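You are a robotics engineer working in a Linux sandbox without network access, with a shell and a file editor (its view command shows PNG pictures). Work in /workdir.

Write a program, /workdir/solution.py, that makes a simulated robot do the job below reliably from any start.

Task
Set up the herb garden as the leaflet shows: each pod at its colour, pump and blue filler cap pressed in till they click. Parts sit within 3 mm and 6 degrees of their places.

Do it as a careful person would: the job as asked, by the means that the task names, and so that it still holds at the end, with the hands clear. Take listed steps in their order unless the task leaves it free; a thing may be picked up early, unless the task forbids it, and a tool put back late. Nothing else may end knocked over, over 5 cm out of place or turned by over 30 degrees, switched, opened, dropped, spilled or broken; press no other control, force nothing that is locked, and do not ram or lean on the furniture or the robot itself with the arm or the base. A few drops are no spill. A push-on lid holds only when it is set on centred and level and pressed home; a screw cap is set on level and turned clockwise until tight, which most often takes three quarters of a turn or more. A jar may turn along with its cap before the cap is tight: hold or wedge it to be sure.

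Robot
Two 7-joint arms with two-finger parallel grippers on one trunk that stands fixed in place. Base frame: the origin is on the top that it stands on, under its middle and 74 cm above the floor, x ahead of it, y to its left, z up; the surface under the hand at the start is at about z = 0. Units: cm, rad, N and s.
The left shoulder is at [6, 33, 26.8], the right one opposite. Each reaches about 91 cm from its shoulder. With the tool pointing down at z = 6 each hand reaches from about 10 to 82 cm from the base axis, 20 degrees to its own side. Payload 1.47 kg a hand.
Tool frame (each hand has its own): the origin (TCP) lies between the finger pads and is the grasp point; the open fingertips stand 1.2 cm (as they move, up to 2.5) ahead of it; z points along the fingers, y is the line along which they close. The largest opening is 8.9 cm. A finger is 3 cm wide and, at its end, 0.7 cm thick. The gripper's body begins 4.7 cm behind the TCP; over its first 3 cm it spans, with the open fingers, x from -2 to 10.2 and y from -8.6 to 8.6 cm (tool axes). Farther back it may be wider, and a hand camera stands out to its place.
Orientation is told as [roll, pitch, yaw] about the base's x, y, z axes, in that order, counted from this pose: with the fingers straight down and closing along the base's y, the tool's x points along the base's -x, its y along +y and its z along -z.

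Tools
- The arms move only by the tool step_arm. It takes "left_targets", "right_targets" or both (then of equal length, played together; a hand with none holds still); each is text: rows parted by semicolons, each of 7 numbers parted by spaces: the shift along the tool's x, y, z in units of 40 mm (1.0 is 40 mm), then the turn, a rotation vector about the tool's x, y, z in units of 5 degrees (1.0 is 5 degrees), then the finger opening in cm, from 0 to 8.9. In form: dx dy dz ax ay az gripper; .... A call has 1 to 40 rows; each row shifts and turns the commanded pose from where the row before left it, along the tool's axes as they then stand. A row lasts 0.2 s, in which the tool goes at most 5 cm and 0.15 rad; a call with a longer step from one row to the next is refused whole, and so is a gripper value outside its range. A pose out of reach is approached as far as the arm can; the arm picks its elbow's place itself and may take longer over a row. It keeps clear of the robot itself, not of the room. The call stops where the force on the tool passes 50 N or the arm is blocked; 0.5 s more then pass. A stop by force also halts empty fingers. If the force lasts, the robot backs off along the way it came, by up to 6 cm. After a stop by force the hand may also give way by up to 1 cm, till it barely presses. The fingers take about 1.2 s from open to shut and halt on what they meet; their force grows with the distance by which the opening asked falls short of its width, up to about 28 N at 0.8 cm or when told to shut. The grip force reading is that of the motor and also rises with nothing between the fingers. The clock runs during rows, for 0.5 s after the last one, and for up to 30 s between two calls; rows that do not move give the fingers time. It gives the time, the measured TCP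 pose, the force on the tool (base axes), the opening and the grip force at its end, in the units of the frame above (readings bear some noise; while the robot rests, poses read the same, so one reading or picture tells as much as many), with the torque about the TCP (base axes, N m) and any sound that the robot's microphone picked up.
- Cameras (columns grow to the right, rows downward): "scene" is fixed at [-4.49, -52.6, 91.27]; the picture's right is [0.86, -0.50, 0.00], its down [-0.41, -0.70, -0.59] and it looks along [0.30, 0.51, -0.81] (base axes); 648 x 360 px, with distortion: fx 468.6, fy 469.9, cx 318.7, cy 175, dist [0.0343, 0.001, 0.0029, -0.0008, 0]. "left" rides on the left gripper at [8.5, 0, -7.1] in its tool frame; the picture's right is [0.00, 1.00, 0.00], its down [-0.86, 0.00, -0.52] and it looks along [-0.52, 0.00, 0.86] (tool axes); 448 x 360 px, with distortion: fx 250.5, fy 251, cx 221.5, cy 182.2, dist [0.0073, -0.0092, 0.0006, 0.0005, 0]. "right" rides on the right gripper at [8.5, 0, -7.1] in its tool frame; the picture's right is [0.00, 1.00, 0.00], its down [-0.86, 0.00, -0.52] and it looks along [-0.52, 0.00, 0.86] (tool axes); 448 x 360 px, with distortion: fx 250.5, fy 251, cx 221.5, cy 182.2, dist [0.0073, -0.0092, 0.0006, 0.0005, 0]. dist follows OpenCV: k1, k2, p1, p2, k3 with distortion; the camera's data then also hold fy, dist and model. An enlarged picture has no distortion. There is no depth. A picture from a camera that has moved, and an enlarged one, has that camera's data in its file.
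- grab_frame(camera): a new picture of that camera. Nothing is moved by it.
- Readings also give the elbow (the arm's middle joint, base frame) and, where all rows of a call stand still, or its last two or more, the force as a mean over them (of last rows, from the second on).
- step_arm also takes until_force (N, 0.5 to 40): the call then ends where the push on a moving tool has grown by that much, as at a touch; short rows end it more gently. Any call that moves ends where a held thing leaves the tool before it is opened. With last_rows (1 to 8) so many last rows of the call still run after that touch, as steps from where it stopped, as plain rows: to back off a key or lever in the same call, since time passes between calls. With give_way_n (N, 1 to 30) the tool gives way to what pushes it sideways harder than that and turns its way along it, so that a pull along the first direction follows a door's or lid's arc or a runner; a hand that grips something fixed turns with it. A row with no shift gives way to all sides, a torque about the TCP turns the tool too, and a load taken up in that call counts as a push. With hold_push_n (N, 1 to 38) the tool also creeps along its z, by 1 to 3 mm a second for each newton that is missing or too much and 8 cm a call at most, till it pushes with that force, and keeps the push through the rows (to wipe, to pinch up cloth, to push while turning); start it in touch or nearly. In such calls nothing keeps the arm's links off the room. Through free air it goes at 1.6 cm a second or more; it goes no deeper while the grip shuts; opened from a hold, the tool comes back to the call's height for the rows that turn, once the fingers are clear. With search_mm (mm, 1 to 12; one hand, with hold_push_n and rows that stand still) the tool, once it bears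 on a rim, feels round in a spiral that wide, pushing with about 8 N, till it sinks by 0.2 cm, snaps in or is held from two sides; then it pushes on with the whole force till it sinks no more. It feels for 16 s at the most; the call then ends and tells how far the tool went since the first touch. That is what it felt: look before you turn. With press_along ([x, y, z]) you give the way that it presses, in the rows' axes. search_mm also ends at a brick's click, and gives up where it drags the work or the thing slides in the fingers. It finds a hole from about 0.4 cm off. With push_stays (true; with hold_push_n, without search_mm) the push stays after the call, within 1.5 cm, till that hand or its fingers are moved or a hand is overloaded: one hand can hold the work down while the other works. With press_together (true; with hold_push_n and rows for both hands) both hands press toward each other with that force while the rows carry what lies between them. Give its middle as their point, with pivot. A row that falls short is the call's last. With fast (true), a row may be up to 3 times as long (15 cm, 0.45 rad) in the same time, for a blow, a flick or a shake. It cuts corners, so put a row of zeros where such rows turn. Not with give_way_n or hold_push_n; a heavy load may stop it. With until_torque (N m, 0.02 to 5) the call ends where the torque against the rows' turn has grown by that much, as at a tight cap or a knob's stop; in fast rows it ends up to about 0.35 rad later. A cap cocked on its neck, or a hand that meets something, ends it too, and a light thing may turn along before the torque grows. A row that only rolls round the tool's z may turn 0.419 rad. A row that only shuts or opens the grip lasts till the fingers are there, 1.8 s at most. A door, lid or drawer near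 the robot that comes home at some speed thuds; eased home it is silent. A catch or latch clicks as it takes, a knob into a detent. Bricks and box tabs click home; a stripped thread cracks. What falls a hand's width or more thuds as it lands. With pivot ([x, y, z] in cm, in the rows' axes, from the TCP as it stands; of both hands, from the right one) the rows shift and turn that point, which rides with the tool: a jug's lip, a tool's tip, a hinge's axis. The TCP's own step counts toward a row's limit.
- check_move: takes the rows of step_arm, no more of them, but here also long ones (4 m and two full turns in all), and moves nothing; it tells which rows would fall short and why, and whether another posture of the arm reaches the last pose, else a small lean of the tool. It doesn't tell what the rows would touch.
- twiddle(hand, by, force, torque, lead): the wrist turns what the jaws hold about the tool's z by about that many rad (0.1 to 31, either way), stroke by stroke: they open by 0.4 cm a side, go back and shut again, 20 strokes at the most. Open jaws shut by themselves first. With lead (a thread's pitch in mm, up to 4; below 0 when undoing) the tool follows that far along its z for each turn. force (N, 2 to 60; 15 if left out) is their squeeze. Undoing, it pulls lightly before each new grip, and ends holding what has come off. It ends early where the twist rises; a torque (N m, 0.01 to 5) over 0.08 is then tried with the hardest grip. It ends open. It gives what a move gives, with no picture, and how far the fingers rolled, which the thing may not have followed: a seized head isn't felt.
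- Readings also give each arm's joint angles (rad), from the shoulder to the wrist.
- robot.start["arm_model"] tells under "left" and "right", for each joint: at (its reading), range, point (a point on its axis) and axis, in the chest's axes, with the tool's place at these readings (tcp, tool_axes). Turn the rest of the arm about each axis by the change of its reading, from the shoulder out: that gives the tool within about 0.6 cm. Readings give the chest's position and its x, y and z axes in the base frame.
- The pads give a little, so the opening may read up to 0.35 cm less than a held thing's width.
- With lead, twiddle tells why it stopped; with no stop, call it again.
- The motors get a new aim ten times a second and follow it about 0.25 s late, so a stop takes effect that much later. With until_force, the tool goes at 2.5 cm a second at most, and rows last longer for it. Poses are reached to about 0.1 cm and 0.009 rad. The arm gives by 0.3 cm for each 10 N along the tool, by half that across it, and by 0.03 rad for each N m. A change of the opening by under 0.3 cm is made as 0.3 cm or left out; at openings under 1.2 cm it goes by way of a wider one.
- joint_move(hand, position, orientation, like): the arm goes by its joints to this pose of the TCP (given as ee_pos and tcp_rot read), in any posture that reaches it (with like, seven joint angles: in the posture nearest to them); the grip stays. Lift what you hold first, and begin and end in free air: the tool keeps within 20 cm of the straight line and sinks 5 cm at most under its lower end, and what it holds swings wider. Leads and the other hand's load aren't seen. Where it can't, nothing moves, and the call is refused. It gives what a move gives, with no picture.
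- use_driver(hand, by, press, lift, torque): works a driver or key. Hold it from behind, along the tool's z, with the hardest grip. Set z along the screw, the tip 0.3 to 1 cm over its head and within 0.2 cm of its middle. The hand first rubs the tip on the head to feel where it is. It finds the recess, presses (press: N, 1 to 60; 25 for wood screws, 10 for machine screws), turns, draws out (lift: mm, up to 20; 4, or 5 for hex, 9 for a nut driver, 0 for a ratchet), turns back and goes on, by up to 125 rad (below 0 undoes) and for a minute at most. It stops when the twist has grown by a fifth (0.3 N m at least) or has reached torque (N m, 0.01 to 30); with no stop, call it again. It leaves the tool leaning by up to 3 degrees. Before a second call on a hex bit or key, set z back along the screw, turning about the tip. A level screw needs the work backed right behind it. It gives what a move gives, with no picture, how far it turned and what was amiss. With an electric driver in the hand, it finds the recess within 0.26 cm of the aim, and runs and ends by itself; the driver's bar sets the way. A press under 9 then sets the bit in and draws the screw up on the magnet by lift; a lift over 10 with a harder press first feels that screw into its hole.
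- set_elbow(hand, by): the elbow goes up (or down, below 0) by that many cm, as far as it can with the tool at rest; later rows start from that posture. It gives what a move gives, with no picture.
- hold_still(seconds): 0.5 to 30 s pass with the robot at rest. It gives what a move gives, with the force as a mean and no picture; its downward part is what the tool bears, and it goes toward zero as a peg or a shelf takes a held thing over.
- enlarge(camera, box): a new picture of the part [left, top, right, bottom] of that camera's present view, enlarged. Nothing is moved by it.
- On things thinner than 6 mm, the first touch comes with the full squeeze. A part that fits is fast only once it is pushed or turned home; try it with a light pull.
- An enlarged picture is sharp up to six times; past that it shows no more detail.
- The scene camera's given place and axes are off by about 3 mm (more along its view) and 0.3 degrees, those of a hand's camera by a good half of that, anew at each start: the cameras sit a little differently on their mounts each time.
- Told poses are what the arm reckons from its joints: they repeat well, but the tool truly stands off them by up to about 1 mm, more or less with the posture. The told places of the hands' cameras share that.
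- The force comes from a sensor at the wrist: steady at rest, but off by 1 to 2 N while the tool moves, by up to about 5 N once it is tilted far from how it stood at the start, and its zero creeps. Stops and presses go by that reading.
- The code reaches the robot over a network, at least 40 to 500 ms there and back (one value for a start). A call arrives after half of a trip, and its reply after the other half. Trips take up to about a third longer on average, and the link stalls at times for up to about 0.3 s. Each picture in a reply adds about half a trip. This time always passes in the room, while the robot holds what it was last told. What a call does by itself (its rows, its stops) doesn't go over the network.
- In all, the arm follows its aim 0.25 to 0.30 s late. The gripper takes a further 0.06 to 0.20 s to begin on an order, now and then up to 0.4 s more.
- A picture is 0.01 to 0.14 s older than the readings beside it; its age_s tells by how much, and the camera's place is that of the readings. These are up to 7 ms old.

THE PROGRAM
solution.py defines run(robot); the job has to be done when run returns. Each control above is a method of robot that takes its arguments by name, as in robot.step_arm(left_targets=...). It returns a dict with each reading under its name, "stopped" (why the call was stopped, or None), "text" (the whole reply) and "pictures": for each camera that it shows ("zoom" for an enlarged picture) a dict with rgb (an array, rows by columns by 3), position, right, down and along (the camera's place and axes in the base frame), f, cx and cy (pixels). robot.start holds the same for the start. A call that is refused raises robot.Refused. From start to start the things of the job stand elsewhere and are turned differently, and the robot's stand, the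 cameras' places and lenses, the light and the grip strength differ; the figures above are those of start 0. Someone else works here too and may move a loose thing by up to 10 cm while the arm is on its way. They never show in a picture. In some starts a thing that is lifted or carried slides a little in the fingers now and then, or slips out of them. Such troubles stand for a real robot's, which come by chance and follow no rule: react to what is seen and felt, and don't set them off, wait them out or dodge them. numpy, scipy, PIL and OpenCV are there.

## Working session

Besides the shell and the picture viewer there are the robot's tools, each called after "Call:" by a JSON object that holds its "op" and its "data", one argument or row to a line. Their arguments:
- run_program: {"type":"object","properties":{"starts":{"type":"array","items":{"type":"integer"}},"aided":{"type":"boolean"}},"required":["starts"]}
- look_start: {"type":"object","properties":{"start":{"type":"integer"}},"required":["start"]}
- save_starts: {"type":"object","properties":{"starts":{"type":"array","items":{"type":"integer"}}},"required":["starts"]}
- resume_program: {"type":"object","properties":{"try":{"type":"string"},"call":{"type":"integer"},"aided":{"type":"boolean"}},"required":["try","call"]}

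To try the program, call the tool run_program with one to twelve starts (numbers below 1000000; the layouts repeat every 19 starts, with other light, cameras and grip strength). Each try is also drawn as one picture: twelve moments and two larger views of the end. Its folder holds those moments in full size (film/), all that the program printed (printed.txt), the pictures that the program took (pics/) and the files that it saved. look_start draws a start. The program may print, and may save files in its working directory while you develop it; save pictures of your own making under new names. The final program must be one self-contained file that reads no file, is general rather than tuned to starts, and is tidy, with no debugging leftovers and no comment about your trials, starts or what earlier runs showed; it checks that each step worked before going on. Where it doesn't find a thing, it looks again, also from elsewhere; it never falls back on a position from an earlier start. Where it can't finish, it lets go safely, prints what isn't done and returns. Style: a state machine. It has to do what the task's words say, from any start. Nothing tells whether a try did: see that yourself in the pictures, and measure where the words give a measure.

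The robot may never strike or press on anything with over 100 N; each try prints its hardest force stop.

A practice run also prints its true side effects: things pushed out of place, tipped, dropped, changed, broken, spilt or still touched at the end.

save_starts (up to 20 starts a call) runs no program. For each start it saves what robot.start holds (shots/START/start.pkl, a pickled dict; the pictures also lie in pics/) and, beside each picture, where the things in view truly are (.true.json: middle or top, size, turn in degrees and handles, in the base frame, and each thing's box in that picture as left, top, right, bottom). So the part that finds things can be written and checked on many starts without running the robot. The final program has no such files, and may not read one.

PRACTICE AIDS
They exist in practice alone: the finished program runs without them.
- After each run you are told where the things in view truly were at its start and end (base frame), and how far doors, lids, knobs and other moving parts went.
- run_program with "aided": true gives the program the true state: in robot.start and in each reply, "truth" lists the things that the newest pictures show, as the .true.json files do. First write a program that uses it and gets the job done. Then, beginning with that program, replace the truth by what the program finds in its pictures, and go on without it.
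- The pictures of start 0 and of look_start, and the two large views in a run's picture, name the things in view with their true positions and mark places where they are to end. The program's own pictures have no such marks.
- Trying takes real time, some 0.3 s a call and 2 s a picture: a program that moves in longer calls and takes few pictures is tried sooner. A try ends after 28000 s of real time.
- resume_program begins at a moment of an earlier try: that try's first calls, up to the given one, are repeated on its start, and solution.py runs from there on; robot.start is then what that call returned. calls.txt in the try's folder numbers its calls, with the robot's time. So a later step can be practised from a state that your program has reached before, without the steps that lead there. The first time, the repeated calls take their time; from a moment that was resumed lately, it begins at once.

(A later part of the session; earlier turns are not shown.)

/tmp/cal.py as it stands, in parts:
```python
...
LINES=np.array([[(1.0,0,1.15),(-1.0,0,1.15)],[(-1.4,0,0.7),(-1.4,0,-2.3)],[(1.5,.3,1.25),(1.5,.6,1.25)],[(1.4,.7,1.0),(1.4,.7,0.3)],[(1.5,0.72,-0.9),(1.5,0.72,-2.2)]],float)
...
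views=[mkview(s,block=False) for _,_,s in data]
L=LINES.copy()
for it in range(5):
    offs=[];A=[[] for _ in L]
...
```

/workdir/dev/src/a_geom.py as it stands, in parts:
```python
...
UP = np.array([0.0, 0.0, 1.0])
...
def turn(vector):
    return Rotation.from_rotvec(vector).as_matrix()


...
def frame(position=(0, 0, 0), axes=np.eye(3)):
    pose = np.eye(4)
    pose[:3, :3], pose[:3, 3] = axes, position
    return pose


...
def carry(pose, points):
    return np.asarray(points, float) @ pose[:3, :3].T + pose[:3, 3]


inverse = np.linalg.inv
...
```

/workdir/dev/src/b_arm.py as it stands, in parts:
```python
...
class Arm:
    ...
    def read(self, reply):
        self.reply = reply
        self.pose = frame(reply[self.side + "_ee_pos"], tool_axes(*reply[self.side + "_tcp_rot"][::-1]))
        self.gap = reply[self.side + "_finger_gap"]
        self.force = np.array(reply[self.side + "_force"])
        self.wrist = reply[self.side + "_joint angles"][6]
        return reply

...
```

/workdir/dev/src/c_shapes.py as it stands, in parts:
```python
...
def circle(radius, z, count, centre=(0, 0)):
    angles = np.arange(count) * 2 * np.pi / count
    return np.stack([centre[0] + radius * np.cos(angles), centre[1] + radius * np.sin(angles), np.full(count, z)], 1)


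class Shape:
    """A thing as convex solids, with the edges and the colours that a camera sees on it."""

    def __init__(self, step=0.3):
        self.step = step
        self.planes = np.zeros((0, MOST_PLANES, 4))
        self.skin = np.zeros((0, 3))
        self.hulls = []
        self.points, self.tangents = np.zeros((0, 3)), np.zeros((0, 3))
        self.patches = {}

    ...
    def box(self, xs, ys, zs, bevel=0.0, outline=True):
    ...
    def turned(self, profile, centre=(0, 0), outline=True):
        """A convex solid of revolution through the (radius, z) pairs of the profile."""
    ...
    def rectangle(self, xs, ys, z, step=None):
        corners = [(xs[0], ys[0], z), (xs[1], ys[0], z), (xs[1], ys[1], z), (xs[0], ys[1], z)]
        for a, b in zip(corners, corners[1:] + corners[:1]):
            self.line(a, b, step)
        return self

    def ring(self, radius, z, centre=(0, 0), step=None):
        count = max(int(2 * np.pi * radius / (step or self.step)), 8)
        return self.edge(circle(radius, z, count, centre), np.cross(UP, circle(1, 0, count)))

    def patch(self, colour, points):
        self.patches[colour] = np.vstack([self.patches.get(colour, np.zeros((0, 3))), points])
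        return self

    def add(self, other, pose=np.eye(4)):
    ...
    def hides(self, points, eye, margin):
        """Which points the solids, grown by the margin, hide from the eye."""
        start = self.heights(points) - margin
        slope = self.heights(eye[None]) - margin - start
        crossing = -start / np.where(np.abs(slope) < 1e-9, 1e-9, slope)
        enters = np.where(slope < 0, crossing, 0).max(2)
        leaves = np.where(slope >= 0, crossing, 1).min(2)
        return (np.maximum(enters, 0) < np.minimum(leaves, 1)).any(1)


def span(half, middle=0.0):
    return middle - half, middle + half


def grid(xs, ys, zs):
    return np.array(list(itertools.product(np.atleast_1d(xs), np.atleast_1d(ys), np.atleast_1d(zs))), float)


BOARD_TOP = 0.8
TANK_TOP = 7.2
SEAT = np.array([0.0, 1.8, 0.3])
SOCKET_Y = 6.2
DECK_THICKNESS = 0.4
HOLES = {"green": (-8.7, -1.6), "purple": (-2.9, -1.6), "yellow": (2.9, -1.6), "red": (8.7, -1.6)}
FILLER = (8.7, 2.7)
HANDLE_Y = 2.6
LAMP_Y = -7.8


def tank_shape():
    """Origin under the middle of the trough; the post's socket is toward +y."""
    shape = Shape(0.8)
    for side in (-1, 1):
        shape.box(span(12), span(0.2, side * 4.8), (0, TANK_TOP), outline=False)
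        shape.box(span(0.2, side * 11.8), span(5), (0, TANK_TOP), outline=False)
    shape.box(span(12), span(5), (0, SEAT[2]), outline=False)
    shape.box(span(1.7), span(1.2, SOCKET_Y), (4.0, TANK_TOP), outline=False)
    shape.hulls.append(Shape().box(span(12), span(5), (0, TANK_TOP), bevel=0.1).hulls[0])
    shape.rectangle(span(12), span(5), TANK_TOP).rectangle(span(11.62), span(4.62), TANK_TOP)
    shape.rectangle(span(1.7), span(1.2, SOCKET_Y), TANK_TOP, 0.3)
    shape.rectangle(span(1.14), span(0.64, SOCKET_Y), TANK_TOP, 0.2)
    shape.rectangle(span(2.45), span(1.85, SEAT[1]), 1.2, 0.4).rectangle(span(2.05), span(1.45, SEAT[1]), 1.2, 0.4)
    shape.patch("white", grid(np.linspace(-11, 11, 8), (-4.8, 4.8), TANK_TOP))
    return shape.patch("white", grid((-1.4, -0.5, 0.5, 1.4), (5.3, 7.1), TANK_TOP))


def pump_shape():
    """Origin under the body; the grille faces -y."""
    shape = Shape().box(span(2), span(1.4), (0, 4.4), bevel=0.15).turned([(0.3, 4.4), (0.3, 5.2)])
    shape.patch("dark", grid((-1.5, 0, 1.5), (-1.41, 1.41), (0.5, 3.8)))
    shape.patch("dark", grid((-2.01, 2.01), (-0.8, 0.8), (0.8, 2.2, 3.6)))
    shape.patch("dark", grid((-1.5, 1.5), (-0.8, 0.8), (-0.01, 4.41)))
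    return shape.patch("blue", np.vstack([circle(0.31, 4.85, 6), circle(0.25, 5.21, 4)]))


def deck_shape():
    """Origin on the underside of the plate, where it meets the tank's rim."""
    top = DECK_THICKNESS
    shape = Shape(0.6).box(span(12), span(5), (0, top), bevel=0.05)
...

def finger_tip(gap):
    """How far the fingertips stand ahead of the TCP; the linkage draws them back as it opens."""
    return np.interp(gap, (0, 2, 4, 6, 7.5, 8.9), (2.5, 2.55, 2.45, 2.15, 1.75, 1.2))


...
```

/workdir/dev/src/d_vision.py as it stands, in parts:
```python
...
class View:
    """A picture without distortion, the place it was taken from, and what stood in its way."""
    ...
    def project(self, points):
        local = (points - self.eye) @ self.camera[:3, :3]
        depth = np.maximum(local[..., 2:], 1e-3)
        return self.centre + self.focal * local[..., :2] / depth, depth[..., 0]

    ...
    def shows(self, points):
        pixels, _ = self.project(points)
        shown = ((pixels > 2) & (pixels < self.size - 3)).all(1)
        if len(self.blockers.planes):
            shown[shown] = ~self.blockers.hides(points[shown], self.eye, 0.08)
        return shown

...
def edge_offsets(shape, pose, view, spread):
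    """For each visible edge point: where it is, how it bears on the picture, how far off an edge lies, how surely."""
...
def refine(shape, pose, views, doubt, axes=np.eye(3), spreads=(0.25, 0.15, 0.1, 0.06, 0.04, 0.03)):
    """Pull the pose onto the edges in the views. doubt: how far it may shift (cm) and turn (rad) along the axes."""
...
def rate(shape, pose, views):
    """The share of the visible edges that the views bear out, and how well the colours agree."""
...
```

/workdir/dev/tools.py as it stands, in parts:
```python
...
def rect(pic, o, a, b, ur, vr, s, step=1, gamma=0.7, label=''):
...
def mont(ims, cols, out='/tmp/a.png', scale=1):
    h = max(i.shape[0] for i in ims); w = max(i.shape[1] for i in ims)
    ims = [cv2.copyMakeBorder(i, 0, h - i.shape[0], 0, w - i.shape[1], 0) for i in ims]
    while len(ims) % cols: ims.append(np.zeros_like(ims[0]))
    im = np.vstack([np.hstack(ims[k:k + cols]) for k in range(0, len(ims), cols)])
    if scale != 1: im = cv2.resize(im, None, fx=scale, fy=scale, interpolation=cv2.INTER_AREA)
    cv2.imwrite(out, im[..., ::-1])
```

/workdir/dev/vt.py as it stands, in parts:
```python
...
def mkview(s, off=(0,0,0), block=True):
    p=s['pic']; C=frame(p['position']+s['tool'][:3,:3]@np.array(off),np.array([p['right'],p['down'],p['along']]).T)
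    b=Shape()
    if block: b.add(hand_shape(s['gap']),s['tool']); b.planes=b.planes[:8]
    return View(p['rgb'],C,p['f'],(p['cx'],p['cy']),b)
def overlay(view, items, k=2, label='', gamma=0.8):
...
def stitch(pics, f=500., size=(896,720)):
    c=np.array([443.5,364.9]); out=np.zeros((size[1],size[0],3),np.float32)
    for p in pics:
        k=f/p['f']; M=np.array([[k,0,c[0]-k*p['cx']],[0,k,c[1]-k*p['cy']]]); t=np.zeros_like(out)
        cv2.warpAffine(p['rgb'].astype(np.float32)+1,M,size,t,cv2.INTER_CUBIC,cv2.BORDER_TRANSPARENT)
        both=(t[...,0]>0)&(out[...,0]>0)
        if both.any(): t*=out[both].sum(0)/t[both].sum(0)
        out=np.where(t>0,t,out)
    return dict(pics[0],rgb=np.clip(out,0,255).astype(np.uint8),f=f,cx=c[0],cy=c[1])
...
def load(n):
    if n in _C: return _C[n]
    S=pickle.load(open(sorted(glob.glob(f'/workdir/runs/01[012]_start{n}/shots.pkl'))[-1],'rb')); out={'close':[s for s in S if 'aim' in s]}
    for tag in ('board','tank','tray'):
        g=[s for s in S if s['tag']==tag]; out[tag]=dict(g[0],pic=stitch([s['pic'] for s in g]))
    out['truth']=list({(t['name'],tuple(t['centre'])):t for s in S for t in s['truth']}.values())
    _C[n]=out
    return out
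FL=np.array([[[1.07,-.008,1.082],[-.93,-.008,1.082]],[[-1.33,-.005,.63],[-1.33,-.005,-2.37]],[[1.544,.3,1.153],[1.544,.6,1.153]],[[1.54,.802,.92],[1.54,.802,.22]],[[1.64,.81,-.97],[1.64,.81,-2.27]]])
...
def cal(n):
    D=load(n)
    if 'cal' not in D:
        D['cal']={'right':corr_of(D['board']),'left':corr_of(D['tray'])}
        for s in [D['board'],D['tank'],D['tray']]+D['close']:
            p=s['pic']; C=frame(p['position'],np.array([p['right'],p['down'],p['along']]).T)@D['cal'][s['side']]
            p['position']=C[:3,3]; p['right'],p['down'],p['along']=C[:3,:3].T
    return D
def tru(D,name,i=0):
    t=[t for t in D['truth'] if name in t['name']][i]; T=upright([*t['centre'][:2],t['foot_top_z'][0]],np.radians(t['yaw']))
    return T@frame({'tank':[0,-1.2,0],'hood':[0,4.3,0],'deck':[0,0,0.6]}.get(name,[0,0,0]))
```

View /tmp/a.png

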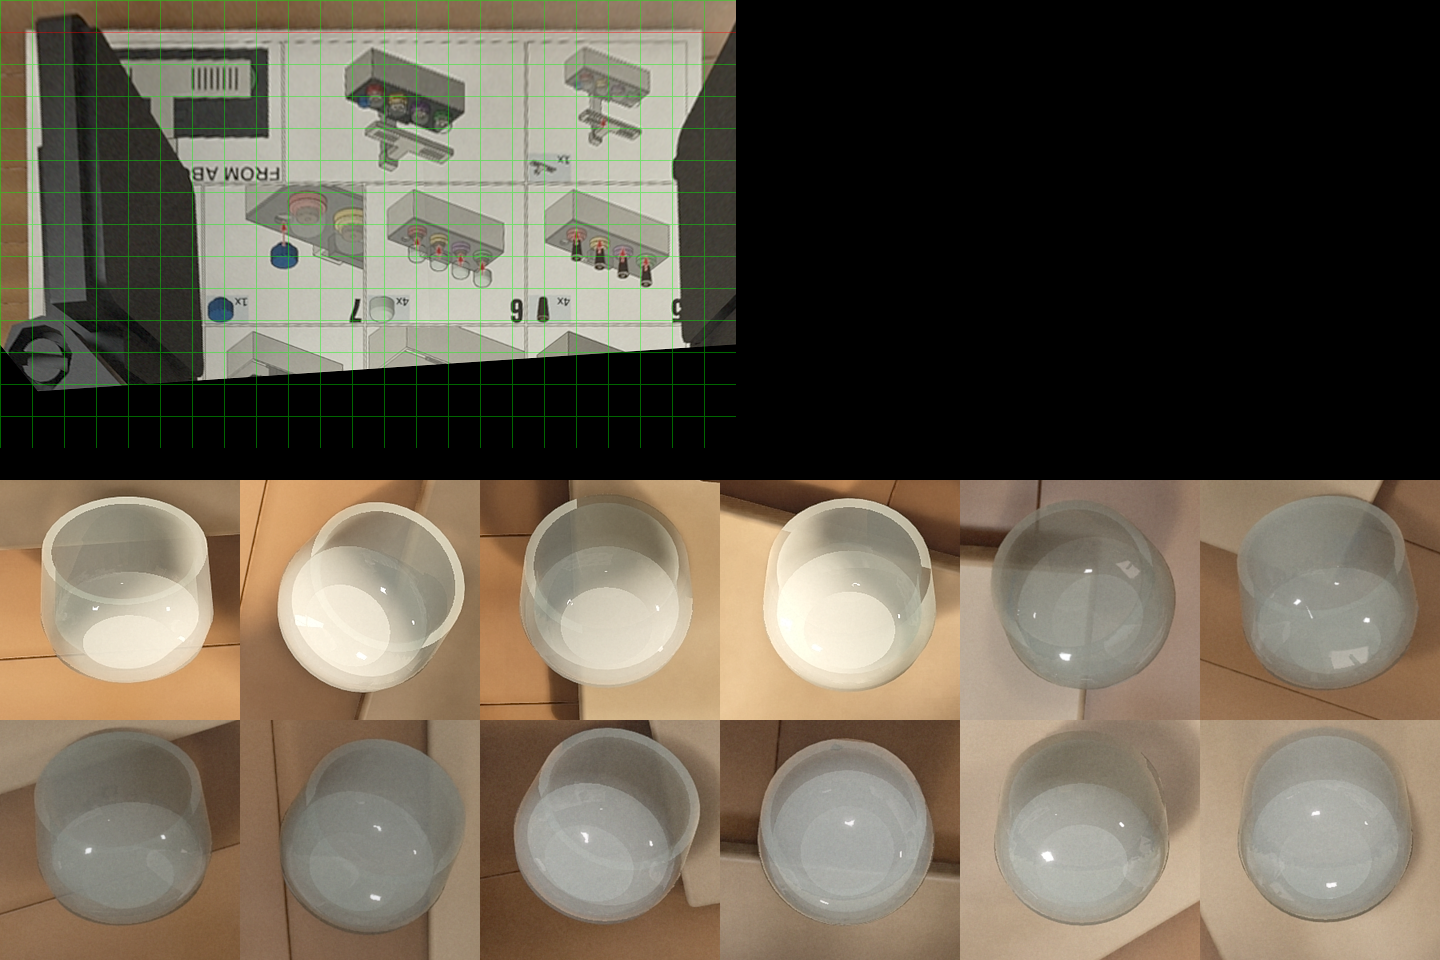

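```bash
cd /workdir/dev && python - <<'E'
s=open('src/c_shapes.py').read()
i=s.index('BOARD_TOP = 0.8'); j=s.index('def finger_tip')
s=s[:i]+'''BOARD_TOP = 0.8
TANK_TOP = 7.2
SEAT = (0.0, 1.8, 0.7)
SOCKET_Y = 6.2
TENON = 2.4
POST_LENGTH = 14.4
DECK_TOP = 0.4
HOLES = {"green": (-8.7, -1.6), "purple": (-2.9, -1.6), "yellow": (2.9, -1.6), "red": (8.7, -1.6)}
FILLER = (8.7, 2.7)
HANDLE_Y = 2.6
BASKET = 2.7
FLANGE_TOP = 3.7
PLUG = 0.6
LAMP_Y = -7.8


def tank_shape():
    """Origin under the middle of the trough; the post's socket is toward +y."""
    shape = Shape(0.8)
    for side in (-1, 1):
        shape.box(span(12), span(0.2, side * 4.8), (0, TANK_TOP), outline=False)
        shape.box(span(0.2, side * 11.8), span(5), (0, TANK_TOP), outline=False)
    shape.box(span(12), span(5), (0, 0.4), outline=False)
    shape.box(span(1.7), span(1.2, SOCKET_Y), (0, TANK_TOP), outline=False)
    shape.hulls.append(Shape().box(span(12), span(5), (0, TANK_TOP), bevel=0.1).hulls[0])
    shape.rectangle(span(12), span(5), TANK_TOP).rectangle(span(11.62), span(4.62), TANK_TOP)
    shape.rectangle(span(1.7), span(1.2, SOCKET_Y), TANK_TOP, 0.3)
    shape.rectangle(span(1.14), span(0.64, SOCKET_Y), TANK_TOP, 0.2)
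    shape.rectangle(span(2.45), span(1.85, SEAT[1]), 1.2, 0.4).rectangle(span(2.05), span(1.45, SEAT[1]), 1.2, 0.4)
    shape.patch("white", grid(np.linspace(-11, 11, 8), (-4.8, 4.8), TANK_TOP))
    return shape.patch("white", grid((-1.4, -0.5, 0.5, 1.4), (5.3, 7.1), TANK_TOP))


def pump_shape():
    shape = Shape().box(span(2), span(1.4), (0, 4.2)).turned([(0.3, 4.2), (0.3, 5.2)]).ring(0.48, 4.35, step=0.2)
    shape.patch("dark", grid((-1.5, 0, 1.5), (-1.41, 1.41), (0.5, 3.8)))
    shape.patch("dark", grid((-2.01, 2.01), (-0.8, 0.8), (0.8, 2.2, 3.6)))
    shape.patch("dark", grid((-1.5, 1.5), (-0.8, 0.8), (-0.01, 4.21)))
    return shape.patch("blue", np.vstack([circle(0.31, 4.75, 6), circle(0.25, 5.21, 4)]))


def deck_shape():
    """Origin on the underside of the plate, where it meets the tank's rim."""
    shape = Shape(0.6).box(span(12), span(5), (0, DECK_TOP))
    shape.box(span(11.5), span(4.5), (-0.7, 0), outline=False)
    shape.box(span(2.8), span(0.6, HANDLE_Y), (DECK_TOP, 2.8), outline=False)
    shape.ring(1.0, DECK_TOP, FILLER, 0.3)
    for colour, (x, y) in HOLES.items():
        shape.ring(2.05, DECK_TOP, (x, y), 0.4).ring(1.6, DECK_TOP, (x, y), 0.4)
        shape.rectangle(span(2.3, x), (-4.92, -3.76), DECK_TOP)
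        shape.patch(colour, circle(1.83, DECK_TOP, 10, (x, y)))
    return shape.patch("grey", grid((-11, -8, -5, 5, 6.5, 11), (1.5, 4.2), DECK_TOP))


def pod_shape(colour):
    shape = Shape().turned([(1.13, 0), (1.5, BASKET)]).turned([(2, BASKET), (2, FLANGE_TOP)])
    shape.turned([(1.52, FLANGE_TOP), (1.52, 4.3)]).ring(1.25, 4.3)
    return shape.patch(colour, np.vstack([circle(1.8, 3.71, 12), circle(1.38, 4.31, 8), circle(2.0, 3.2, 12)]))


def cone_shape():
    shape = Shape().turned([(0.83, 0), (1.18, 4.6)]).ring(0.28, 4.6).ring(1.18, 4.6)
    return shape.patch("peat", np.vstack([circle(0.75, 4.61, 10), circle(1.12, 3.6, 8), circle(0.98, 1.8, 8)]))


def dome_shape():
    shape = Shape(clear=True).turned([(2, 0), (2, 1.9), (1.75, 2.5), (1.15, 2.9), (0.3, 3.0)])
    shape.ring(1.78, 0, step=0.5).ring(1.78, 1.9, step=0.5).ring(1.05, 2.7, step=0.5)
    return shape.patch("glass", np.vstack([circle(1.2, 2.7, 10), circle(0.6, 2.2, 6), circle(1.2, 1.2, 10)]))


def cap_shape():
    shape = Shape(0.2).turned([(0.95, 0), (0.95, PLUG)]).turned([(1.38, PLUG), (1.38, 2.0)])
    return shape.patch("blue", np.vstack([circle(0.8, 2.01, 8), circle(1.4, 1.3, 12), circle(0.6, -0.01, 6)]))


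def post_shape():
    shoulder = POST_LENGTH - TENON
    shape = Shape(0.4).box(span(1.4), span(0.9), (TENON, shoulder), bevel=0.1)
    shape.box(span(1.1), span(0.6), (0, TENON)).box(span(1.1), span(0.6), (shoulder, POST_LENGTH))
    shape.rectangle(span(1.4), span(0.9), shoulder)
    shape.patch("grey", grid((-0.6, 0.6), (-0.61, 0.61), (1.2, POST_LENGTH - 1.2)))
    return shape.patch("grey", grid((-0.6, 0, 0.6), 0, POST_LENGTH + 0.01))


def hood_shape():
    """Origin under the middle of its socket; the lamp lies toward -y."""
    shape = Shape(0.5).box(span(10), span(2, LAMP_Y), (0.3, 2.1), bevel=0.35)
    shape.box(span(1.3), (LAMP_Y + 1.9, -1.1), (0.3, 2.1), bevel=0.15).box(span(1.7), span(1.2), (0, 2.9), bevel=0.1)
    shape.patch("white", grid((-9.3, -2, 0, 2, 9.3), (LAMP_Y - 1, LAMP_Y + 1), 2.11))
    return shape.patch("white", np.vstack([grid(0, (-5, -3), 2.11), grid((-1, 1), 0, 2.91)]))


def pod_board_shape():
    """The board with the holders for the pods, the cones and the cap."""
    shape = Shape(1.0).box(span(13.45), span(11.45), (0, BOARD_TOP))
    holders = [((x, y), radius, top) for x in (-10.5, -4.9, 0.7, 6.3) for y, radius, top in ((7.5, 1.95, 3.6), (0, 1.35, 2.4))]
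    for centre, radius, top in holders + [((11, -3.8), 1.35, 1.5)]:
        shape.turned([(radius, BOARD_TOP), (radius, top)], centre, outline=False).ring(radius - 0.4, top, centre, 0.5)
    return shape.patch("board", grid(np.linspace(-12.6, 12.6, 7), (-10.6, -3.5, 3.5, 10.6), BOARD_TOP))


def lamp_board_shape():
    """The board with the rests for the deck and the hood, and the holder for the post."""
    shape = Shape(1.0).box(span(13.45), span(13.45), (0, BOARD_TOP))
    shape.box(span(1.7, 7.9), span(1.2, -2.45), (BOARD_TOP, 3.2))
    for x in (-6, 6):
        shape.box(span(0.4, x), (4.5, 11.5), (BOARD_TOP, 1.7), outline=False)
        shape.box(span(0.4, x * 1.17), (-12.5, -8), (BOARD_TOP, 1.8), outline=False)
    return shape.patch("board", grid((-12.6, 12.6), np.linspace(-12.6, 12.6, 7), BOARD_TOP))


def leaflet_shape():
    """Origin under the middle of its lower edge; it leans back toward +x."""
    sheet = Shape(1.5).box(span(21), (0, 29.7), (-0.5, 0), outline=False).rectangle(span(21), (0, 29.7), 0)
    for y in (9.5, 18.3):
        sheet.line((-20, y, 0), (20, y, 0))
    sheet.patch("white", np.vstack([grid(np.linspace(-20.5, 20.5, 12), (0.4, 9), 0), grid((-20.5, 20.5), (3, 6, 12, 15), 0)]))
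    rest = frame([0, 0, 0.6], turn(UP * -np.pi / 2) @ turn([np.radians(60), 0, 0]))
    return Shape(1.5).add(sheet, rest).box((8, 16), span(21), (0, 13), outline=False)


def mast_shape():
    """The foot of the robot's own camera mast, between the arms."""
    return Shape(1.0).box((-15, 7), span(5.5), (0, 24), outline=False)


def finger_outline(gap):
    """The edges of the open fingers that the hand's camera sees against the table."""
    shape = Shape(0.1)
    for line in (((1.07, -0.008, 1.082), (-0.93, -0.008, 1.082)), ((-1.33, -0.005, 0.63), (-1.33, -0.005, -2.37)),
                 ((1.544, 0.3, 1.153), (1.544, 0.6, 1.153)), ((1.54, 0.802, 0.92), (1.54, 0.802, 0.22)),
                 ((1.64, 0.81, -0.97), (1.64, 0.81, -2.27))):
        for side in (-1, 1):
            ends = np.add(line, [0, gap / 2, 0]) * [1, side, 1]
            shape.line(*ends, min(0.1, np.linalg.norm(ends[1] - ends[0]) / 8))
    return shape


'''+s[j:]
s=s.replace('''    def __init__(self, step=0.3):
        self.step = step
''','''    def __init__(self, step=0.3, clear=False):
        self.step, self.clear = step, clear
''')
s=s.replace('''        """Which points the solids, grown by the margin, hide from the eye."""
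''','''        """Which points the solids, grown by the margin, hide from the eye."""
        if self.clear or not len(self.planes) or not len(points):
            return np.zeros(len(points), bool)
''')
open('src/c_shapes.py','w').write(s)
s=open('src/d_vision.py').read()
s=s.replace('''        if len(self.blockers.planes):
            shown[shown] = ~self.blockers.hides(points[shown], self.eye, 0.08)
''','''        shown[shown] = ~self.blockers.hides(points[shown], self.eye, 0.08)
''')
open('src/d_vision.py','w').write(s)
s=open('vt.py').read().replace("'deck':[0,0,0.6]","'deck':[0,0,0.7]")
s+='''
def dims(name,shape,cases,round_=False,spread=0.08,least=25):
    """cases: (pose, views). prints mean displacement of each edge group"""
    G={}
    for pose,views in cases:
        for v in views:
            pts,b,o,w=edge_offsets(shape,pose,v,spread)
            if not len(pts): continue
            loc=carry(inverse(pose),pts); b=b@pose[:3,:3]
            for p,bb,oo,ww in zip(loc,b,o,w):
                if round_:
                    r=np.hypot(*p[:2]); key=(round(r*20)/20,round(p[2]*20)/20); J=[bb[:2]@p[:2]/r,bb[2]]
                    if not any(abs(p[2]-z)<.02 for z in round_): key=('side',round(p[2]),round(r*2)/2)
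                else:
                    key=name(p)
                    if key is None: continue
                    key,J=key[0],[bb@d for d in key[1]]
                G.setdefault(key,[]).append([*J,oo,ww])
    for k in sorted(G,key=str):
        a=np.array(G[k])
        if len(a)<least: continue
        X=a[:,:-2]*a[:,-1:]**.5; y=a[:,-2]*a[:,-1]**.5; d=np.linalg.solve(X.T@X+.3*np.eye(X.shape[1]),X.T@y)
        print('  ',k,'n',len(a),'w %.2f'%a[:,-1].mean(),'d',d.round(3),'rms %.3f'%np.sqrt(((y-X@d)**2).sum()/a[:,-1].sum()))
'''
open('vt.py','w').write(s)
E
cat > /tmp/t1.py <<'E'
exec(open('/workdir/dev/vt.py').read())
np.set_printoptions(precision=3,suppress=True,linewidth=150)
# truth check with calibrated cameras
for name,shape,tags in (('tank',tank_shape(),('board','tank','tray')),('deck',deck_shape(),('tank','tray')),('hood',hood_shape(),('tank','tray')),('post',post_shape(),('tank','tray')),('purple',pod_shape('purple'),('board','tank')),('cone',cone_shape(),('board','tank'))):
  for tag in tags:
    E=[]
    for n in range(19,38):
        D=cal(n)
        try: T=tru(D,name)
        except IndexError: continue
        if [t for t in D['truth'] if name in t['name']][0]['tilt']: continue
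        v=mkview(D[tag]); F=refine(shape,T,[v],[.3,.3,.3 if name in('tank','deck','hood') else .01,.001,.001,.02]); r=rate(shape,F,[v])
        if v.shows(carry(F,shape.skin)).mean()>.8: E.append(np.r_[F[:3,3]-T[:3,3],r])
    E=np.array(E)
    if len(E): print(name,tag,len(E),'mean',E.mean(0),'std',E.std(0))
E
python /tmp/t1.py
```

```text
tank board 17 mean [-0.085  0.075 -0.096  0.71   0.89 ] std [0.079 0.08  0.108 0.032 0.108]
tank tank 19 mean [-0.126 -0.013 -0.037  0.782  0.86 ] std [0.103 0.094 0.068 0.031 0.103]
tank tray 15 mean [-0.071 -0.077 -0.123  0.708  0.968] std [0.106 0.073 0.141 0.047 0.044]
deck tank 9 mean [-0.114  0.001  0.005  0.776  0.821] std [0.082 0.067 0.103 0.012 0.105]
deck tray 15 mean [-0.078 -0.064  0.054  0.758  0.967] std [0.076 0.078 0.051 0.019 0.022]
hood tank 17 mean [-0.142 -0.035 -0.252  0.513  0.957] std [0.093 0.176 0.319 0.064 0.059]
hood tray 19 mean [-0.18  -0.107 -0.691  0.711  0.966] std [0.095 0.104 0.228 0.07  0.036]
post tank 18 mean [-0.162  0.047 -0.     0.591  0.793] std [0.098 0.083 0.    0.044 0.118]
post tray 19 mean [-0.121 -0.038 -0.001  0.536  0.838] std [0.069 0.075 0.    0.072 0.146]
purple board 19 mean [-0.044  0.034 -0.001  0.597  0.932] std [0.084 0.084 0.    0.069 0.072]
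purple tank 19 mean [-0.079 -0.029 -0.001  0.529  0.952] std [0.116 0.143 0.    0.04  0.045]
cone board 19 mean [-0.1    0.027 -0.001  0.763  0.81 ] std [0.076 0.085 0.001 0.068 0.093]
cone tank 19 mean [-0.104  0.044 -0.001  0.675  0.784] std [0.111 0.115 0.001 0.086 0.106]
```

```bash
cd /workdir/dev && cat > /tmp/t1.py <<'E'
exec(open('/workdir/dev/vt.py').read())
np.set_printoptions(precision=4,suppress=True,linewidth=150)
S={'tank':tank_shape(),'deck':deck_shape(),'cone':cone_shape(),'dome':dome_shape(),'post':post_shape()}
S.update({c:pod_shape(c) for c in HOLES})
for mode in (load,cal):
    N={};  
    for n in range(19,38):
        D=mode(n)
        for s in [D['board'],D['tank'],D['tray']]+D['close']:
            v=mkview(s)
            for name,shape in S.items():
                for i,t in enumerate([t for t in D['truth'] if name in t['name']]):
                    if t['tilt'] or name in('post',): continue
                    T=tru(D,name,i)
                    if v.shows(carry(T,shape.skin)).mean()<.9: continue
                    F=refine(shape,T,[v],[.3,.3,.001,.001,.001,.02])
                    if rate(shape,F,[v])[0]<.5: continue
                    m=carry(T,shape.skin.mean(0)+[0,0,1.5]); d=(v.project(m+F[:3,3]-T[:3,3])[0]-v.project(m)[0])/v.focal; z=v.project(m)[1]
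                    N.setdefault((s['side'],'close' if 'aim' in s else 'far'),[]).append([*d,z,*((v.project(m)[0]-v.centre)/v.focal)])
    for k in sorted(N):
        a=np.array(N[k]); X=np.c_[np.ones(len(a)),a[:,3:]]
        print(mode.__name__,k,len(a),'z',a[:,2].mean().round(1),'du',np.linalg.lstsq(X,a[:,0],rcond=None)[0],'dv',np.linalg.lstsq(X,a[:,1],rcond=None)[0],'std',a[:,:2].std(0))
E
python /tmp/t1.py
```

```text
load ('left', 'far') 153 z 43.5 du [-0.002   0.0015 -0.0036] dv [-0.0023 -0.0006  0.0049] std [0.0047 0.0044]
load ('right', 'close') 2 z 25.7 du [-0.0025  1.3875  0.0178] dv [-0.0006 -1.8224 -0.0234] std [0.0052 0.0068]
load ('right', 'far') 158 z 43.1 du [-0.0015 -0.0014 -0.0009] dv [-0.0027  0.0033  0.0048] std [0.0042 0.0034]
cal ('left', 'far') 163 z 43.4 du [-0.0003 -0.0009 -0.0018] dv [-0.0019  0.0002  0.0007] std [0.0032 0.0028]
cal ('right', 'far') 162 z 43.2 du [-0.0004 -0.0005  0.0011] dv [-0.0024  0.0019  0.0024] std [0.002 0.002]
```

```bash
cd /workdir/dev && cat > /tmp/t2.py <<'E'
exec(open('/workdir/dev/vt.py').read())
import json
def reg(a,b):
    k=b['f']/a['f']; M=np.array([[k,0,b['cx']-k*a['cx']],[0,k,b['cy']-k*a['cy']]])
    g=lambda r: r.astype(np.float32).mean(2)
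    A=cv2.warpAffine(g(a['rgb']),M,b['rgb'].shape[1::-1],flags=cv2.INTER_CUBIC,borderMode=cv2.BORDER_REPLICATE); B=cv2.GaussianBlur(g(b['rgb']),(0,0),k*.5)
    W=np.eye(2,3,dtype=np.float32); cv2.findTransformECC(A,B,W,cv2.MOTION_AFFINE,(3,100,1e-7),None,3)
    c=np.array([224,180,1]); print('f',a['f'],b['f'],'shift px in b',(W@c-c[:2]).round(2),'edge-convention predicts',round(.5*k-.5,2),W[:,:2].round(4).ravel())
S=pickle.load(open('/workdir/runs/007_start12/shots.pkl','rb')); reg(S[0]['pic'],S[1]['pic'])
def ld(f):
    j=json.load(open(f+'.json')); j['rgb']=cv2.imread(f+'.png')[...,::-1]; return j
for a,b in (('034_right','035_zoom'),('037_right','038_zoom'),('041_right','042_zoom'),('044_right','045_zoom')):
    try: reg(ld('/workdir/runs/004_start5/pics/'+a),ld('/workdir/runs/004_start5/pics/'+b))
    except Exception as e: print(str(e)[:80])
E
python /tmp/t2.py
```

```text
f 478.8 1084.0 shift px in b [0.5  0.55] edge-convention predicts 0.63 [9.986e-01 1.900e-03 9.000e-04 9.993e-01]
f 250.5 1745.6 shift px in b [156.3   27.63] edge-convention predicts 2.98 [ 0.4796  2.8472 -0.5118  2.2886]
f 250.5 1745.6 shift px in b [167.89  11.94] edge-convention predicts 2.98 [ 0.4311  2.9576 -0.4754  1.7618]
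f 250.5 1745.6 shift px in b [168.13   9.76] edge-convention predicts 2.98 [ 0.4178  2.7867 -0.4742  1.6016]
f 250.5 1745.6 shift px in b [60.94 46.32] edge-convention predicts 2.98 [ 0.7565  1.0554 -0.4751  2.3239]
```

```bash
cd /workdir/dev && python - <<'E'
s=open('vt.py').read()
s=s.replace("return View(p['rgb'],C,p['f'],(p['cx'],p['cy']),b)","return View(p['rgb'],C,p['f'],(p['cx']-.5,p['cy']-.5),b)")
s=s.replace("M=np.array([[k,0,c[0]-k*p['cx']],[0,k,c[1]-k*p['cy']]])","M=np.array([[k,0,c[0]-.5-k*(p['cx']-.5)],[0,k,c[1]-.5-k*(p['cy']-.5)]])")
open('vt.py','w').write(s)
s=open('/tmp/cal.py').read()
s=s.replace("L=LINES.copy()","L=FL.copy()").replace("range(5)","range(3)").replace("it==4","it==2")
s=s[:s.index("ims=[]")]
open('/tmp/cal.py','w').write(s)
E
python /tmp/cal.py
```

```text
mean [ 0.007  0.041  0.005 -0.     0.    -0.   ] std [0.159 0.076 0.195 0.001 0.001 0.001]
mean [-0.001  0.041  0.002 -0.     0.    -0.   ] std [0.159 0.076 0.195 0.001 0.001 0.001]
mean [-0.001  0.041  0.001 -0.     0.    -0.   ] std [0.159 0.076 0.195 0.001 0.001 0.001]
0 res 0.006 w 0.95
1 res 0.006 w 0.98
2 res 0.009 w 0.95
3 res 0.01 w 0.95
4 res 0.009 w 0.96
[[[1.066, -0.011, 1.076], [-0.934, -0.007, 1.074]], [[-1.335, -0.007, 0.622], [-1.335, -0.007, -2.378]], [[1.538, 0.3, 1.144], [1.538, 0.6, 1.144]], [[1.534, 0.8, 0.912], [1.534, 0.8, 0.212]], [[1.633, 0.807, -0.978], [1.637, 0.812, -2.278]]]
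tank-tray repeat [0.028 0.027 0.026 0.001 0.    0.001] [0.049 0.083 0.056 0.002 0.    0.002]
left [-0.03   0.056  0.04   0.     0.    -0.001] right [ 0.027  0.037 -0.039 -0.     0.    -0.   ]
[8.87 8.88 8.89]
cam frame std [0.08  0.093 0.23 ]
```

```bash
cd /workdir/dev && python - <<'E'
import re
s=open('vt.py').read()
s=re.sub(r"FL=np.array\(.*\)\n","FL=np.array([[[1.066,-.009,1.075],[-.934,-.009,1.075]],[[-1.335,-.007,.62],[-1.335,-.007,-2.38]],[[1.538,.3,1.144],[1.538,.6,1.144]],[[1.534,.8,.91],[1.534,.8,.21]],[[1.635,.81,-.98],[1.635,.81,-2.28]]])\n",s,1)
open('vt.py','w').write(s)
s=open('src/c_shapes.py').read()
i=s.index("    for line in (((1.07"); j=s.index("        for side in (-1, 1):\n            ends")
s=s[:i]+'''    for line in (((1.066, -0.009, 1.075), (-0.934, -0.009, 1.075)), ((-1.335, -0.007, 0.62), (-1.335, -0.007, -2.38)),
                 ((1.538, 0.3, 1.144), (1.538, 0.6, 1.144)), ((1.534, 0.8, 0.91), (1.534, 0.8, 0.21)),
                 ((1.635, 0.81, -0.98), (1.635, 0.81, -2.28))):
'''+s[j:]
open('src/c_shapes.py','w').write(s)
E
cat > /tmp/d1.py <<'E'
exec(open('/workdir/dev/vt.py').read())
np.set_printoptions(precision=3,suppress=True,linewidth=150)
import sys
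X,Y,Z=np.eye(3)
def boxkey(shape):
    def f(p):
        # nearest modelled line: group by the two coordinates that are shared by many points
        q=np.abs(p[0]),p[1],p[2]
        for ax in (0,1,2):
            o=[k for k in range(3) if k!=ax]; key=(ax,)+tuple(round(float(q[k]),2) for k in o)
            if CNT.get(key,0)>=20: 
                return ('xyz'[ax],)+key[1:],[np.eye(3)[k]*(np.sign(p[0]) if k==0 else 1) for k in o]
        return None
    return f
def run_box(name,shape,cases,least=60):
    global CNT; CNT={}
    for pose,views in cases:
        for v in views:
            pts=carry(inverse(pose),edge_offsets(shape,pose,v,.08)[0]); pts[:,0]=abs(pts[:,0])
            for ax in range(3):
                o=[k for k in range(3) if k!=ax]; d={}
                for p in pts: d.setdefault((ax,)+tuple(round(float(p[k]),2) for k in o),[]).append(p[ax])
                for k,val in d.items():
                    if len(set(np.round(val,2)))>=2: CNT[k]=CNT.get(k,0)+len(val)
    print(name); dims(boxkey(shape),shape,cases,least=least)
def cases_of(name,shape,tags):
    C=[]
    for n in range(19,38):
        D=cal(n)
        try: T=tru(D,name)
        except IndexError: continue
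        if [t for t in D['truth'] if name in t['name']][0]['tilt']: continue
        for tag in tags:
            v=mkview(D[tag]); F=refine(shape,T,[v],[.2,.2,.001,.001,.001,.02])
            if v.shows(carry(F,shape.skin)).mean()>.6: C.append((F,[v]))
    return C
if __name__=='__main__':
  for name,shape,tags in (('tank',tank_shape(),('board','tank','tray')),('hood',hood_shape(),('tank','tray')),('deck',deck_shape(),('tank','tray'))):
    run_box(name,shape,cases_of(name,shape,tags))
E
python /tmp/d1.py
cat > /tmp/t1.py <<'E'
exec(open('/workdir/dev/vt.py').read())
S=pickle.load(open('/workdir/runs/007_start12/shots.pkl','rb'))
ims=[]
for i,ur,vr in ((22,(-9,9),(-4,5)),(24,(-11,11),(-4,5)),(29,(-7,7),(-1,7))):
    s=S[i]; T=s['held']; p=s['pic']; a=np.array([1.,0,0])
    ims.append(rect(p,T[:3,3],a,-UP,ur,vr,40,gamma=.6,label=s['tag']))
mont(ims,2)
E
python /tmp/t1.py
```

```text
tank
   ('x', -0.05, 1.2) n 660 w 0.57 d [-0.031 -0.081] rms 0.043
   ('x', -4.62, 7.2) n 1524 w 0.75 d [-0.001 -0.007] rms 0.032
   ('x', -4.97, 0.03) n 268 w 0.15 d [ 0.143 -0.029] rms 0.040
   ('x', -4.97, 7.17) n 358 w 0.86 d [-0.007 -0.002] rms 0.027
   ('x', -5.0, 0.1) n 389 w 0.82 d [0.004 0.127] rms 0.029
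   ('x', -5.0, 7.1) n 574 w 0.94 d [-0.005  0.004] rms 0.021
   ('x', -5.0, 7.2) n 1567 w 0.84 d [ 0.013 -0.021] rms 0.029
   ('x', 0.35, 1.2) n 550 w 0.45 d [ 0.018 -0.064] rms 0.057
   ('x', 1.39, 1.2) n 208 w 0.50 d [ 0.    -0.018] rms 0.056
   ('x', 1.8, 1.2) n 204 w 0.50 d [ 0.    -0.015] rms 0.058
   ('x', 2.21, 1.2) n 196 w 0.50 d [-0.    -0.009] rms 0.058
   ('x', 3.25, 1.2) n 450 w 0.53 d [-0.013 -0.135] rms 0.042
   ('x', 3.65, 1.2) n 516 w 0.49 d [ 0.02  -0.033] rms 0.060
   ('x', 4.62, 7.2) n 1460 w 0.72 d [ 0.004 -0.038] rms 0.030
   ('x', 4.97, 0.03) n 127 w 0.24 d [-0.098  0.042] rms 0.021
   ('x', 4.97, 7.17) n 264 w 0.83 d [0.004 0.02 ] rms 0.025
   ('x', 5.0, 0.1) n 255 w 0.71 d [-0.025  0.064] rms 0.032
   ('x', 5.0, 7.1) n 749 w 0.86 d [ 0.006 -0.007] rms 0.023
   ('x', 5.0, 7.2) n 2081 w 0.69 d [-0.005 -0.015] rms 0.032
   ('x', 5.56, 7.2) n 583 w 0.91 d [0.003 0.003] rms 0.026
   ('x', 6.84, 7.2) n 578 w 0.89 d [-0.01  -0.006] rms 0.030
   ('x', 7.4, 7.2) n 572 w 0.87 d [-0.004  0.01 ] rms 0.026
   ('y', 1.14, 7.2) n 629 w 0.89 d [-0.001 -0.004] rms 0.031
   ('y', 1.7, 7.2) n 835 w 0.87 d [ 0.002 -0.005] rms 0.029
   ('y', 11.62, 7.2) n 1043 w 0.77 d [-0.007 -0.032] rms 0.029
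   ('y', 11.97, 0.03) n 72 w 0.28 d [-0.111 -0.131] rms 0.094
   ('y', 11.97, 7.17) n 317 w 0.83 d [ 0.007 -0.013] rms 0.036
   ('y', 12.0, 0.1) n 221 w 0.76 d [-0.021  0.091] rms 0.030
   ('y', 12.0, 7.1) n 544 w 0.93 d [-0.005 -0.011] rms 0.022
   ('y', 12.0, 7.2) n 1130 w 0.79 d [-0.022 -0.027] rms 0.029
   ('y', 2.05, 1.2) n 404 w 0.41 d [-0.019 -0.04 ] rms 0.057
   ('y', 2.45, 1.2) n 604 w 0.54 d [ 0.026 -0.017] rms 0.047
   ('z', 11.9, -5.0) n 118 w 0.74 d [0.082 0.02 ] rms 0.033
   ('z', 11.9, 5.0) n 90 w 0.80 d [-0.044  0.009] rms 0.030
   ('z', 11.97, -4.97) n 142 w 0.76 d [-0.002  0.035] rms 0.034
   ('z', 11.97, 4.97) n 158 w 0.78 d [-0.065  0.06 ] rms 0.031
   ('z', 12.0, -4.9) n 79 w 0.81 d [-0.002  0.027] rms 0.024
   ('z', 12.0, 4.9) n 77 w 0.90 d [-0.016  0.023] rms 0.022
hood
   ('x', -1.2, 2.8) n 223 w 0.20 d [0.049 0.027] rms 0.068
   ('x', -5.8, 0.65) n 1194 w 0.85 d [-0.019 -0.065] rms 0.032
   ('x', -9.8, 1.75) n 312 w 0.83 d [-0.015 -0.193] rms 0.017
   ('x', 1.2, 0.1) n 195 w 0.24 d [-0.036 -0.168] rms 0.064
   ('y', 1.26, 0.34) n 162 w 0.57 d [0.059 0.051] rms 0.030
   ('y', 1.26, 2.06) n 162 w 0.02 d [-0.119  0.026] rms 0.152
   ('y', 1.3, 0.45) n 153 w 0.83 d [-0.016 -0.076] rms 0.038
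   ('y', 1.3, 1.95) n 189 w 0.43 d [-0.036 -0.011] rms 0.048
   ('y', 1.67, 0.03) n 74 w 0.04 d [-0.052  0.05 ] rms 0.090
   ('y', 1.67, 2.87) n 79 w 0.56 d [0.029 0.023] rms 0.036
   ('y', 1.7, 0.1) n 76 w 0.16 d [-0.08  -0.026] rms 0.058
   ('y', 1.7, 2.8) n 96 w 0.38 d [-0.059  0.056] rms 0.045
   ('y', 10.0, 0.65) n 85 w 0.89 d [-0.033 -0.084] rms 0.016
   ('y', 10.0, 1.75) n 126 w 0.51 d [ 0.003 -0.239] rms 0.048
   ('z', 1.6, -1.2) n 97 w 0.27 d [0.014 0.01 ] rms 0.060
   ('z', 1.6, 1.2) n 102 w 0.26 d [ 0.136 -0.065] rms 0.059
deck
   ('x', -0.0, 0.4) n 111 w 0.86 d [0.034 0.008] rms 0.019
   ('x', -0.03, 0.4) n 109 w 0.91 d [ 0.044 -0.087] rms 0.019
   ('x', -0.08, 0.4) n 111 w 0.79 d [ 0.052 -0.027] rms 0.022
   ('x', -0.15, 0.4) n 329 w 0.93 d [0.022 0.013] rms 0.019
   ('x', -0.25, 0.4) n 111 w 0.77 d [ 0.058 -0.002] rms 0.022
   ('x', -0.37, 0.4) n 109 w 0.91 d [ 0.052 -0.061] rms 0.020
   ('x', -0.46, 0.4) n 220 w 0.93 d [0.032 0.02 ] rms 0.017
   ('x', -0.5, 0.4) n 136 w 0.79 d [0.07  0.004] rms 0.025
   ('x', -0.66, 0.4) n 109 w 0.90 d [ 0.062 -0.045] rms 0.022
   ('x', -0.82, 0.4) n 220 w 0.92 d [0.052 0.023] rms 0.018
   ('x', -0.83, 0.4) n 112 w 0.76 d [0.103 0.016] rms 0.025
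   ('x', -1.01, 0.4) n 109 w 0.89 d [ 0.091 -0.034] rms 0.024
   ('x', -1.2, 0.4) n 334 w 0.85 d [0.154 0.016] rms 0.023
   ('x', -1.4, 0.4) n 109 w 0.89 d [ 0.216 -0.021] rms 0.023
   ('x', -1.6, 0.4) n 336 w 0.83 d [-0.     0.002] rms 0.043
   ('x', -1.8, 0.4) n 110 w 0.87 d [-0.231 -0.021] rms 0.025
   ('x', -2.0, 0.4) n 336 w 0.82 d [-0.176  0.016] rms 0.024
   ('x', -2.19, 0.4) n 110 w 0.85 d [-0.111 -0.037] rms 0.025
   ('x', -2.37, 0.4) n 113 w 0.67 d [-0.134  0.023] rms 0.026
   ('x', -2.38, 0.4) n 223 w 0.88 d [-0.077  0.022] rms 0.020
   ('x', -2.54, 0.4) n 111 w 0.83 d [-0.075 -0.043] rms 0.025
   ('x', -2.7, 0.4) n 129 w 0.68 d [-0.098  0.014] rms 0.025
   ('x', -2.74, 0.4) n 222 w 0.87 d [-0.058  0.022] rms 0.019
   ('x', -2.83, 0.4) n 111 w 0.80 d [-0.061 -0.057] rms 0.024
   ('x', -2.95, 0.4) n 114 w 0.60 d [-0.085  0.006] rms 0.025
   ('x', -3.05, 0.4) n 338 w 0.84 d [-0.047  0.006] rms 0.023
   ('x', -3.12, 0.4) n 114 w 0.58 d [-0.079 -0.002] rms 0.022
   ('x', -3.17, 0.4) n 112 w 0.75 d [-0.046 -0.109] rms 0.023
   ('x', -3.2, 0.4) n 114 w 0.66 d [-0.061 -0.027] rms 0.025
   ('x', -3.3, 0.4) n 241 w 0.90 d [-0.034  0.02 ] rms 0.016
   ('x', -3.49, 0.4) n 226 w 0.90 d [0.02  0.025] rms 0.015
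   ('x', -3.61, 0.4) n 226 w 0.43 d [0.033 0.003] rms 0.036
   ('x', -3.65, 0.4) n 112 w 0.42 d [ 0.002 -0.023] rms 0.034
   ('x', -3.76, 0.4) n 789 w 0.70 d [0.005 0.008] rms 0.043
   ('x', -4.05, 0.4) n 225 w 0.87 d [0.    0.048] rms 0.030
   ('x', -4.63, 0.4) n 225 w 0.88 d [-0.     0.041] rms 0.030
   ('x', -4.92, 0.4) n 789 w 0.89 d [-0.009  0.104] rms 0.028
   ('x', -5.0, 0.0) n 975 w 0.52 d [0.031 0.023] rms 0.070
   ('x', -5.0, 0.4) n 151 w 0.70 d [0.022 0.033] rms 0.054
   ('x', 0.1, 0.4) n 244 w 0.94 d [0.019 0.012] rms 0.016
   ('x', 0.29, 0.4) n 217 w 0.96 d [0.012 0.022] rms 0.013
   ('x', 0.41, 0.4) n 218 w 0.96 d [0.011 0.02 ] rms 0.012
   ('x', 0.45, 0.4) n 110 w 0.96 d [0.012 0.015] rms 0.012
   ('x', 2.7, 0.4) n 71 w 0.86 d [-0.   -0.02] rms 0.028
   ('x', 5.0, 0.4) n 939 w 0.69 d [-0.024 -0.001] rms 0.034
   ('y', 12.0, 0.0) n 224 w 0.41 d [-0.03   0.184] rms 0.036
   ('y', 12.0, 0.4) n 531 w 0.88 d [ 0.009 -0.029] rms 0.023<stdin>:3: DeprecationWarning: 'count' is passed as positional argument
```

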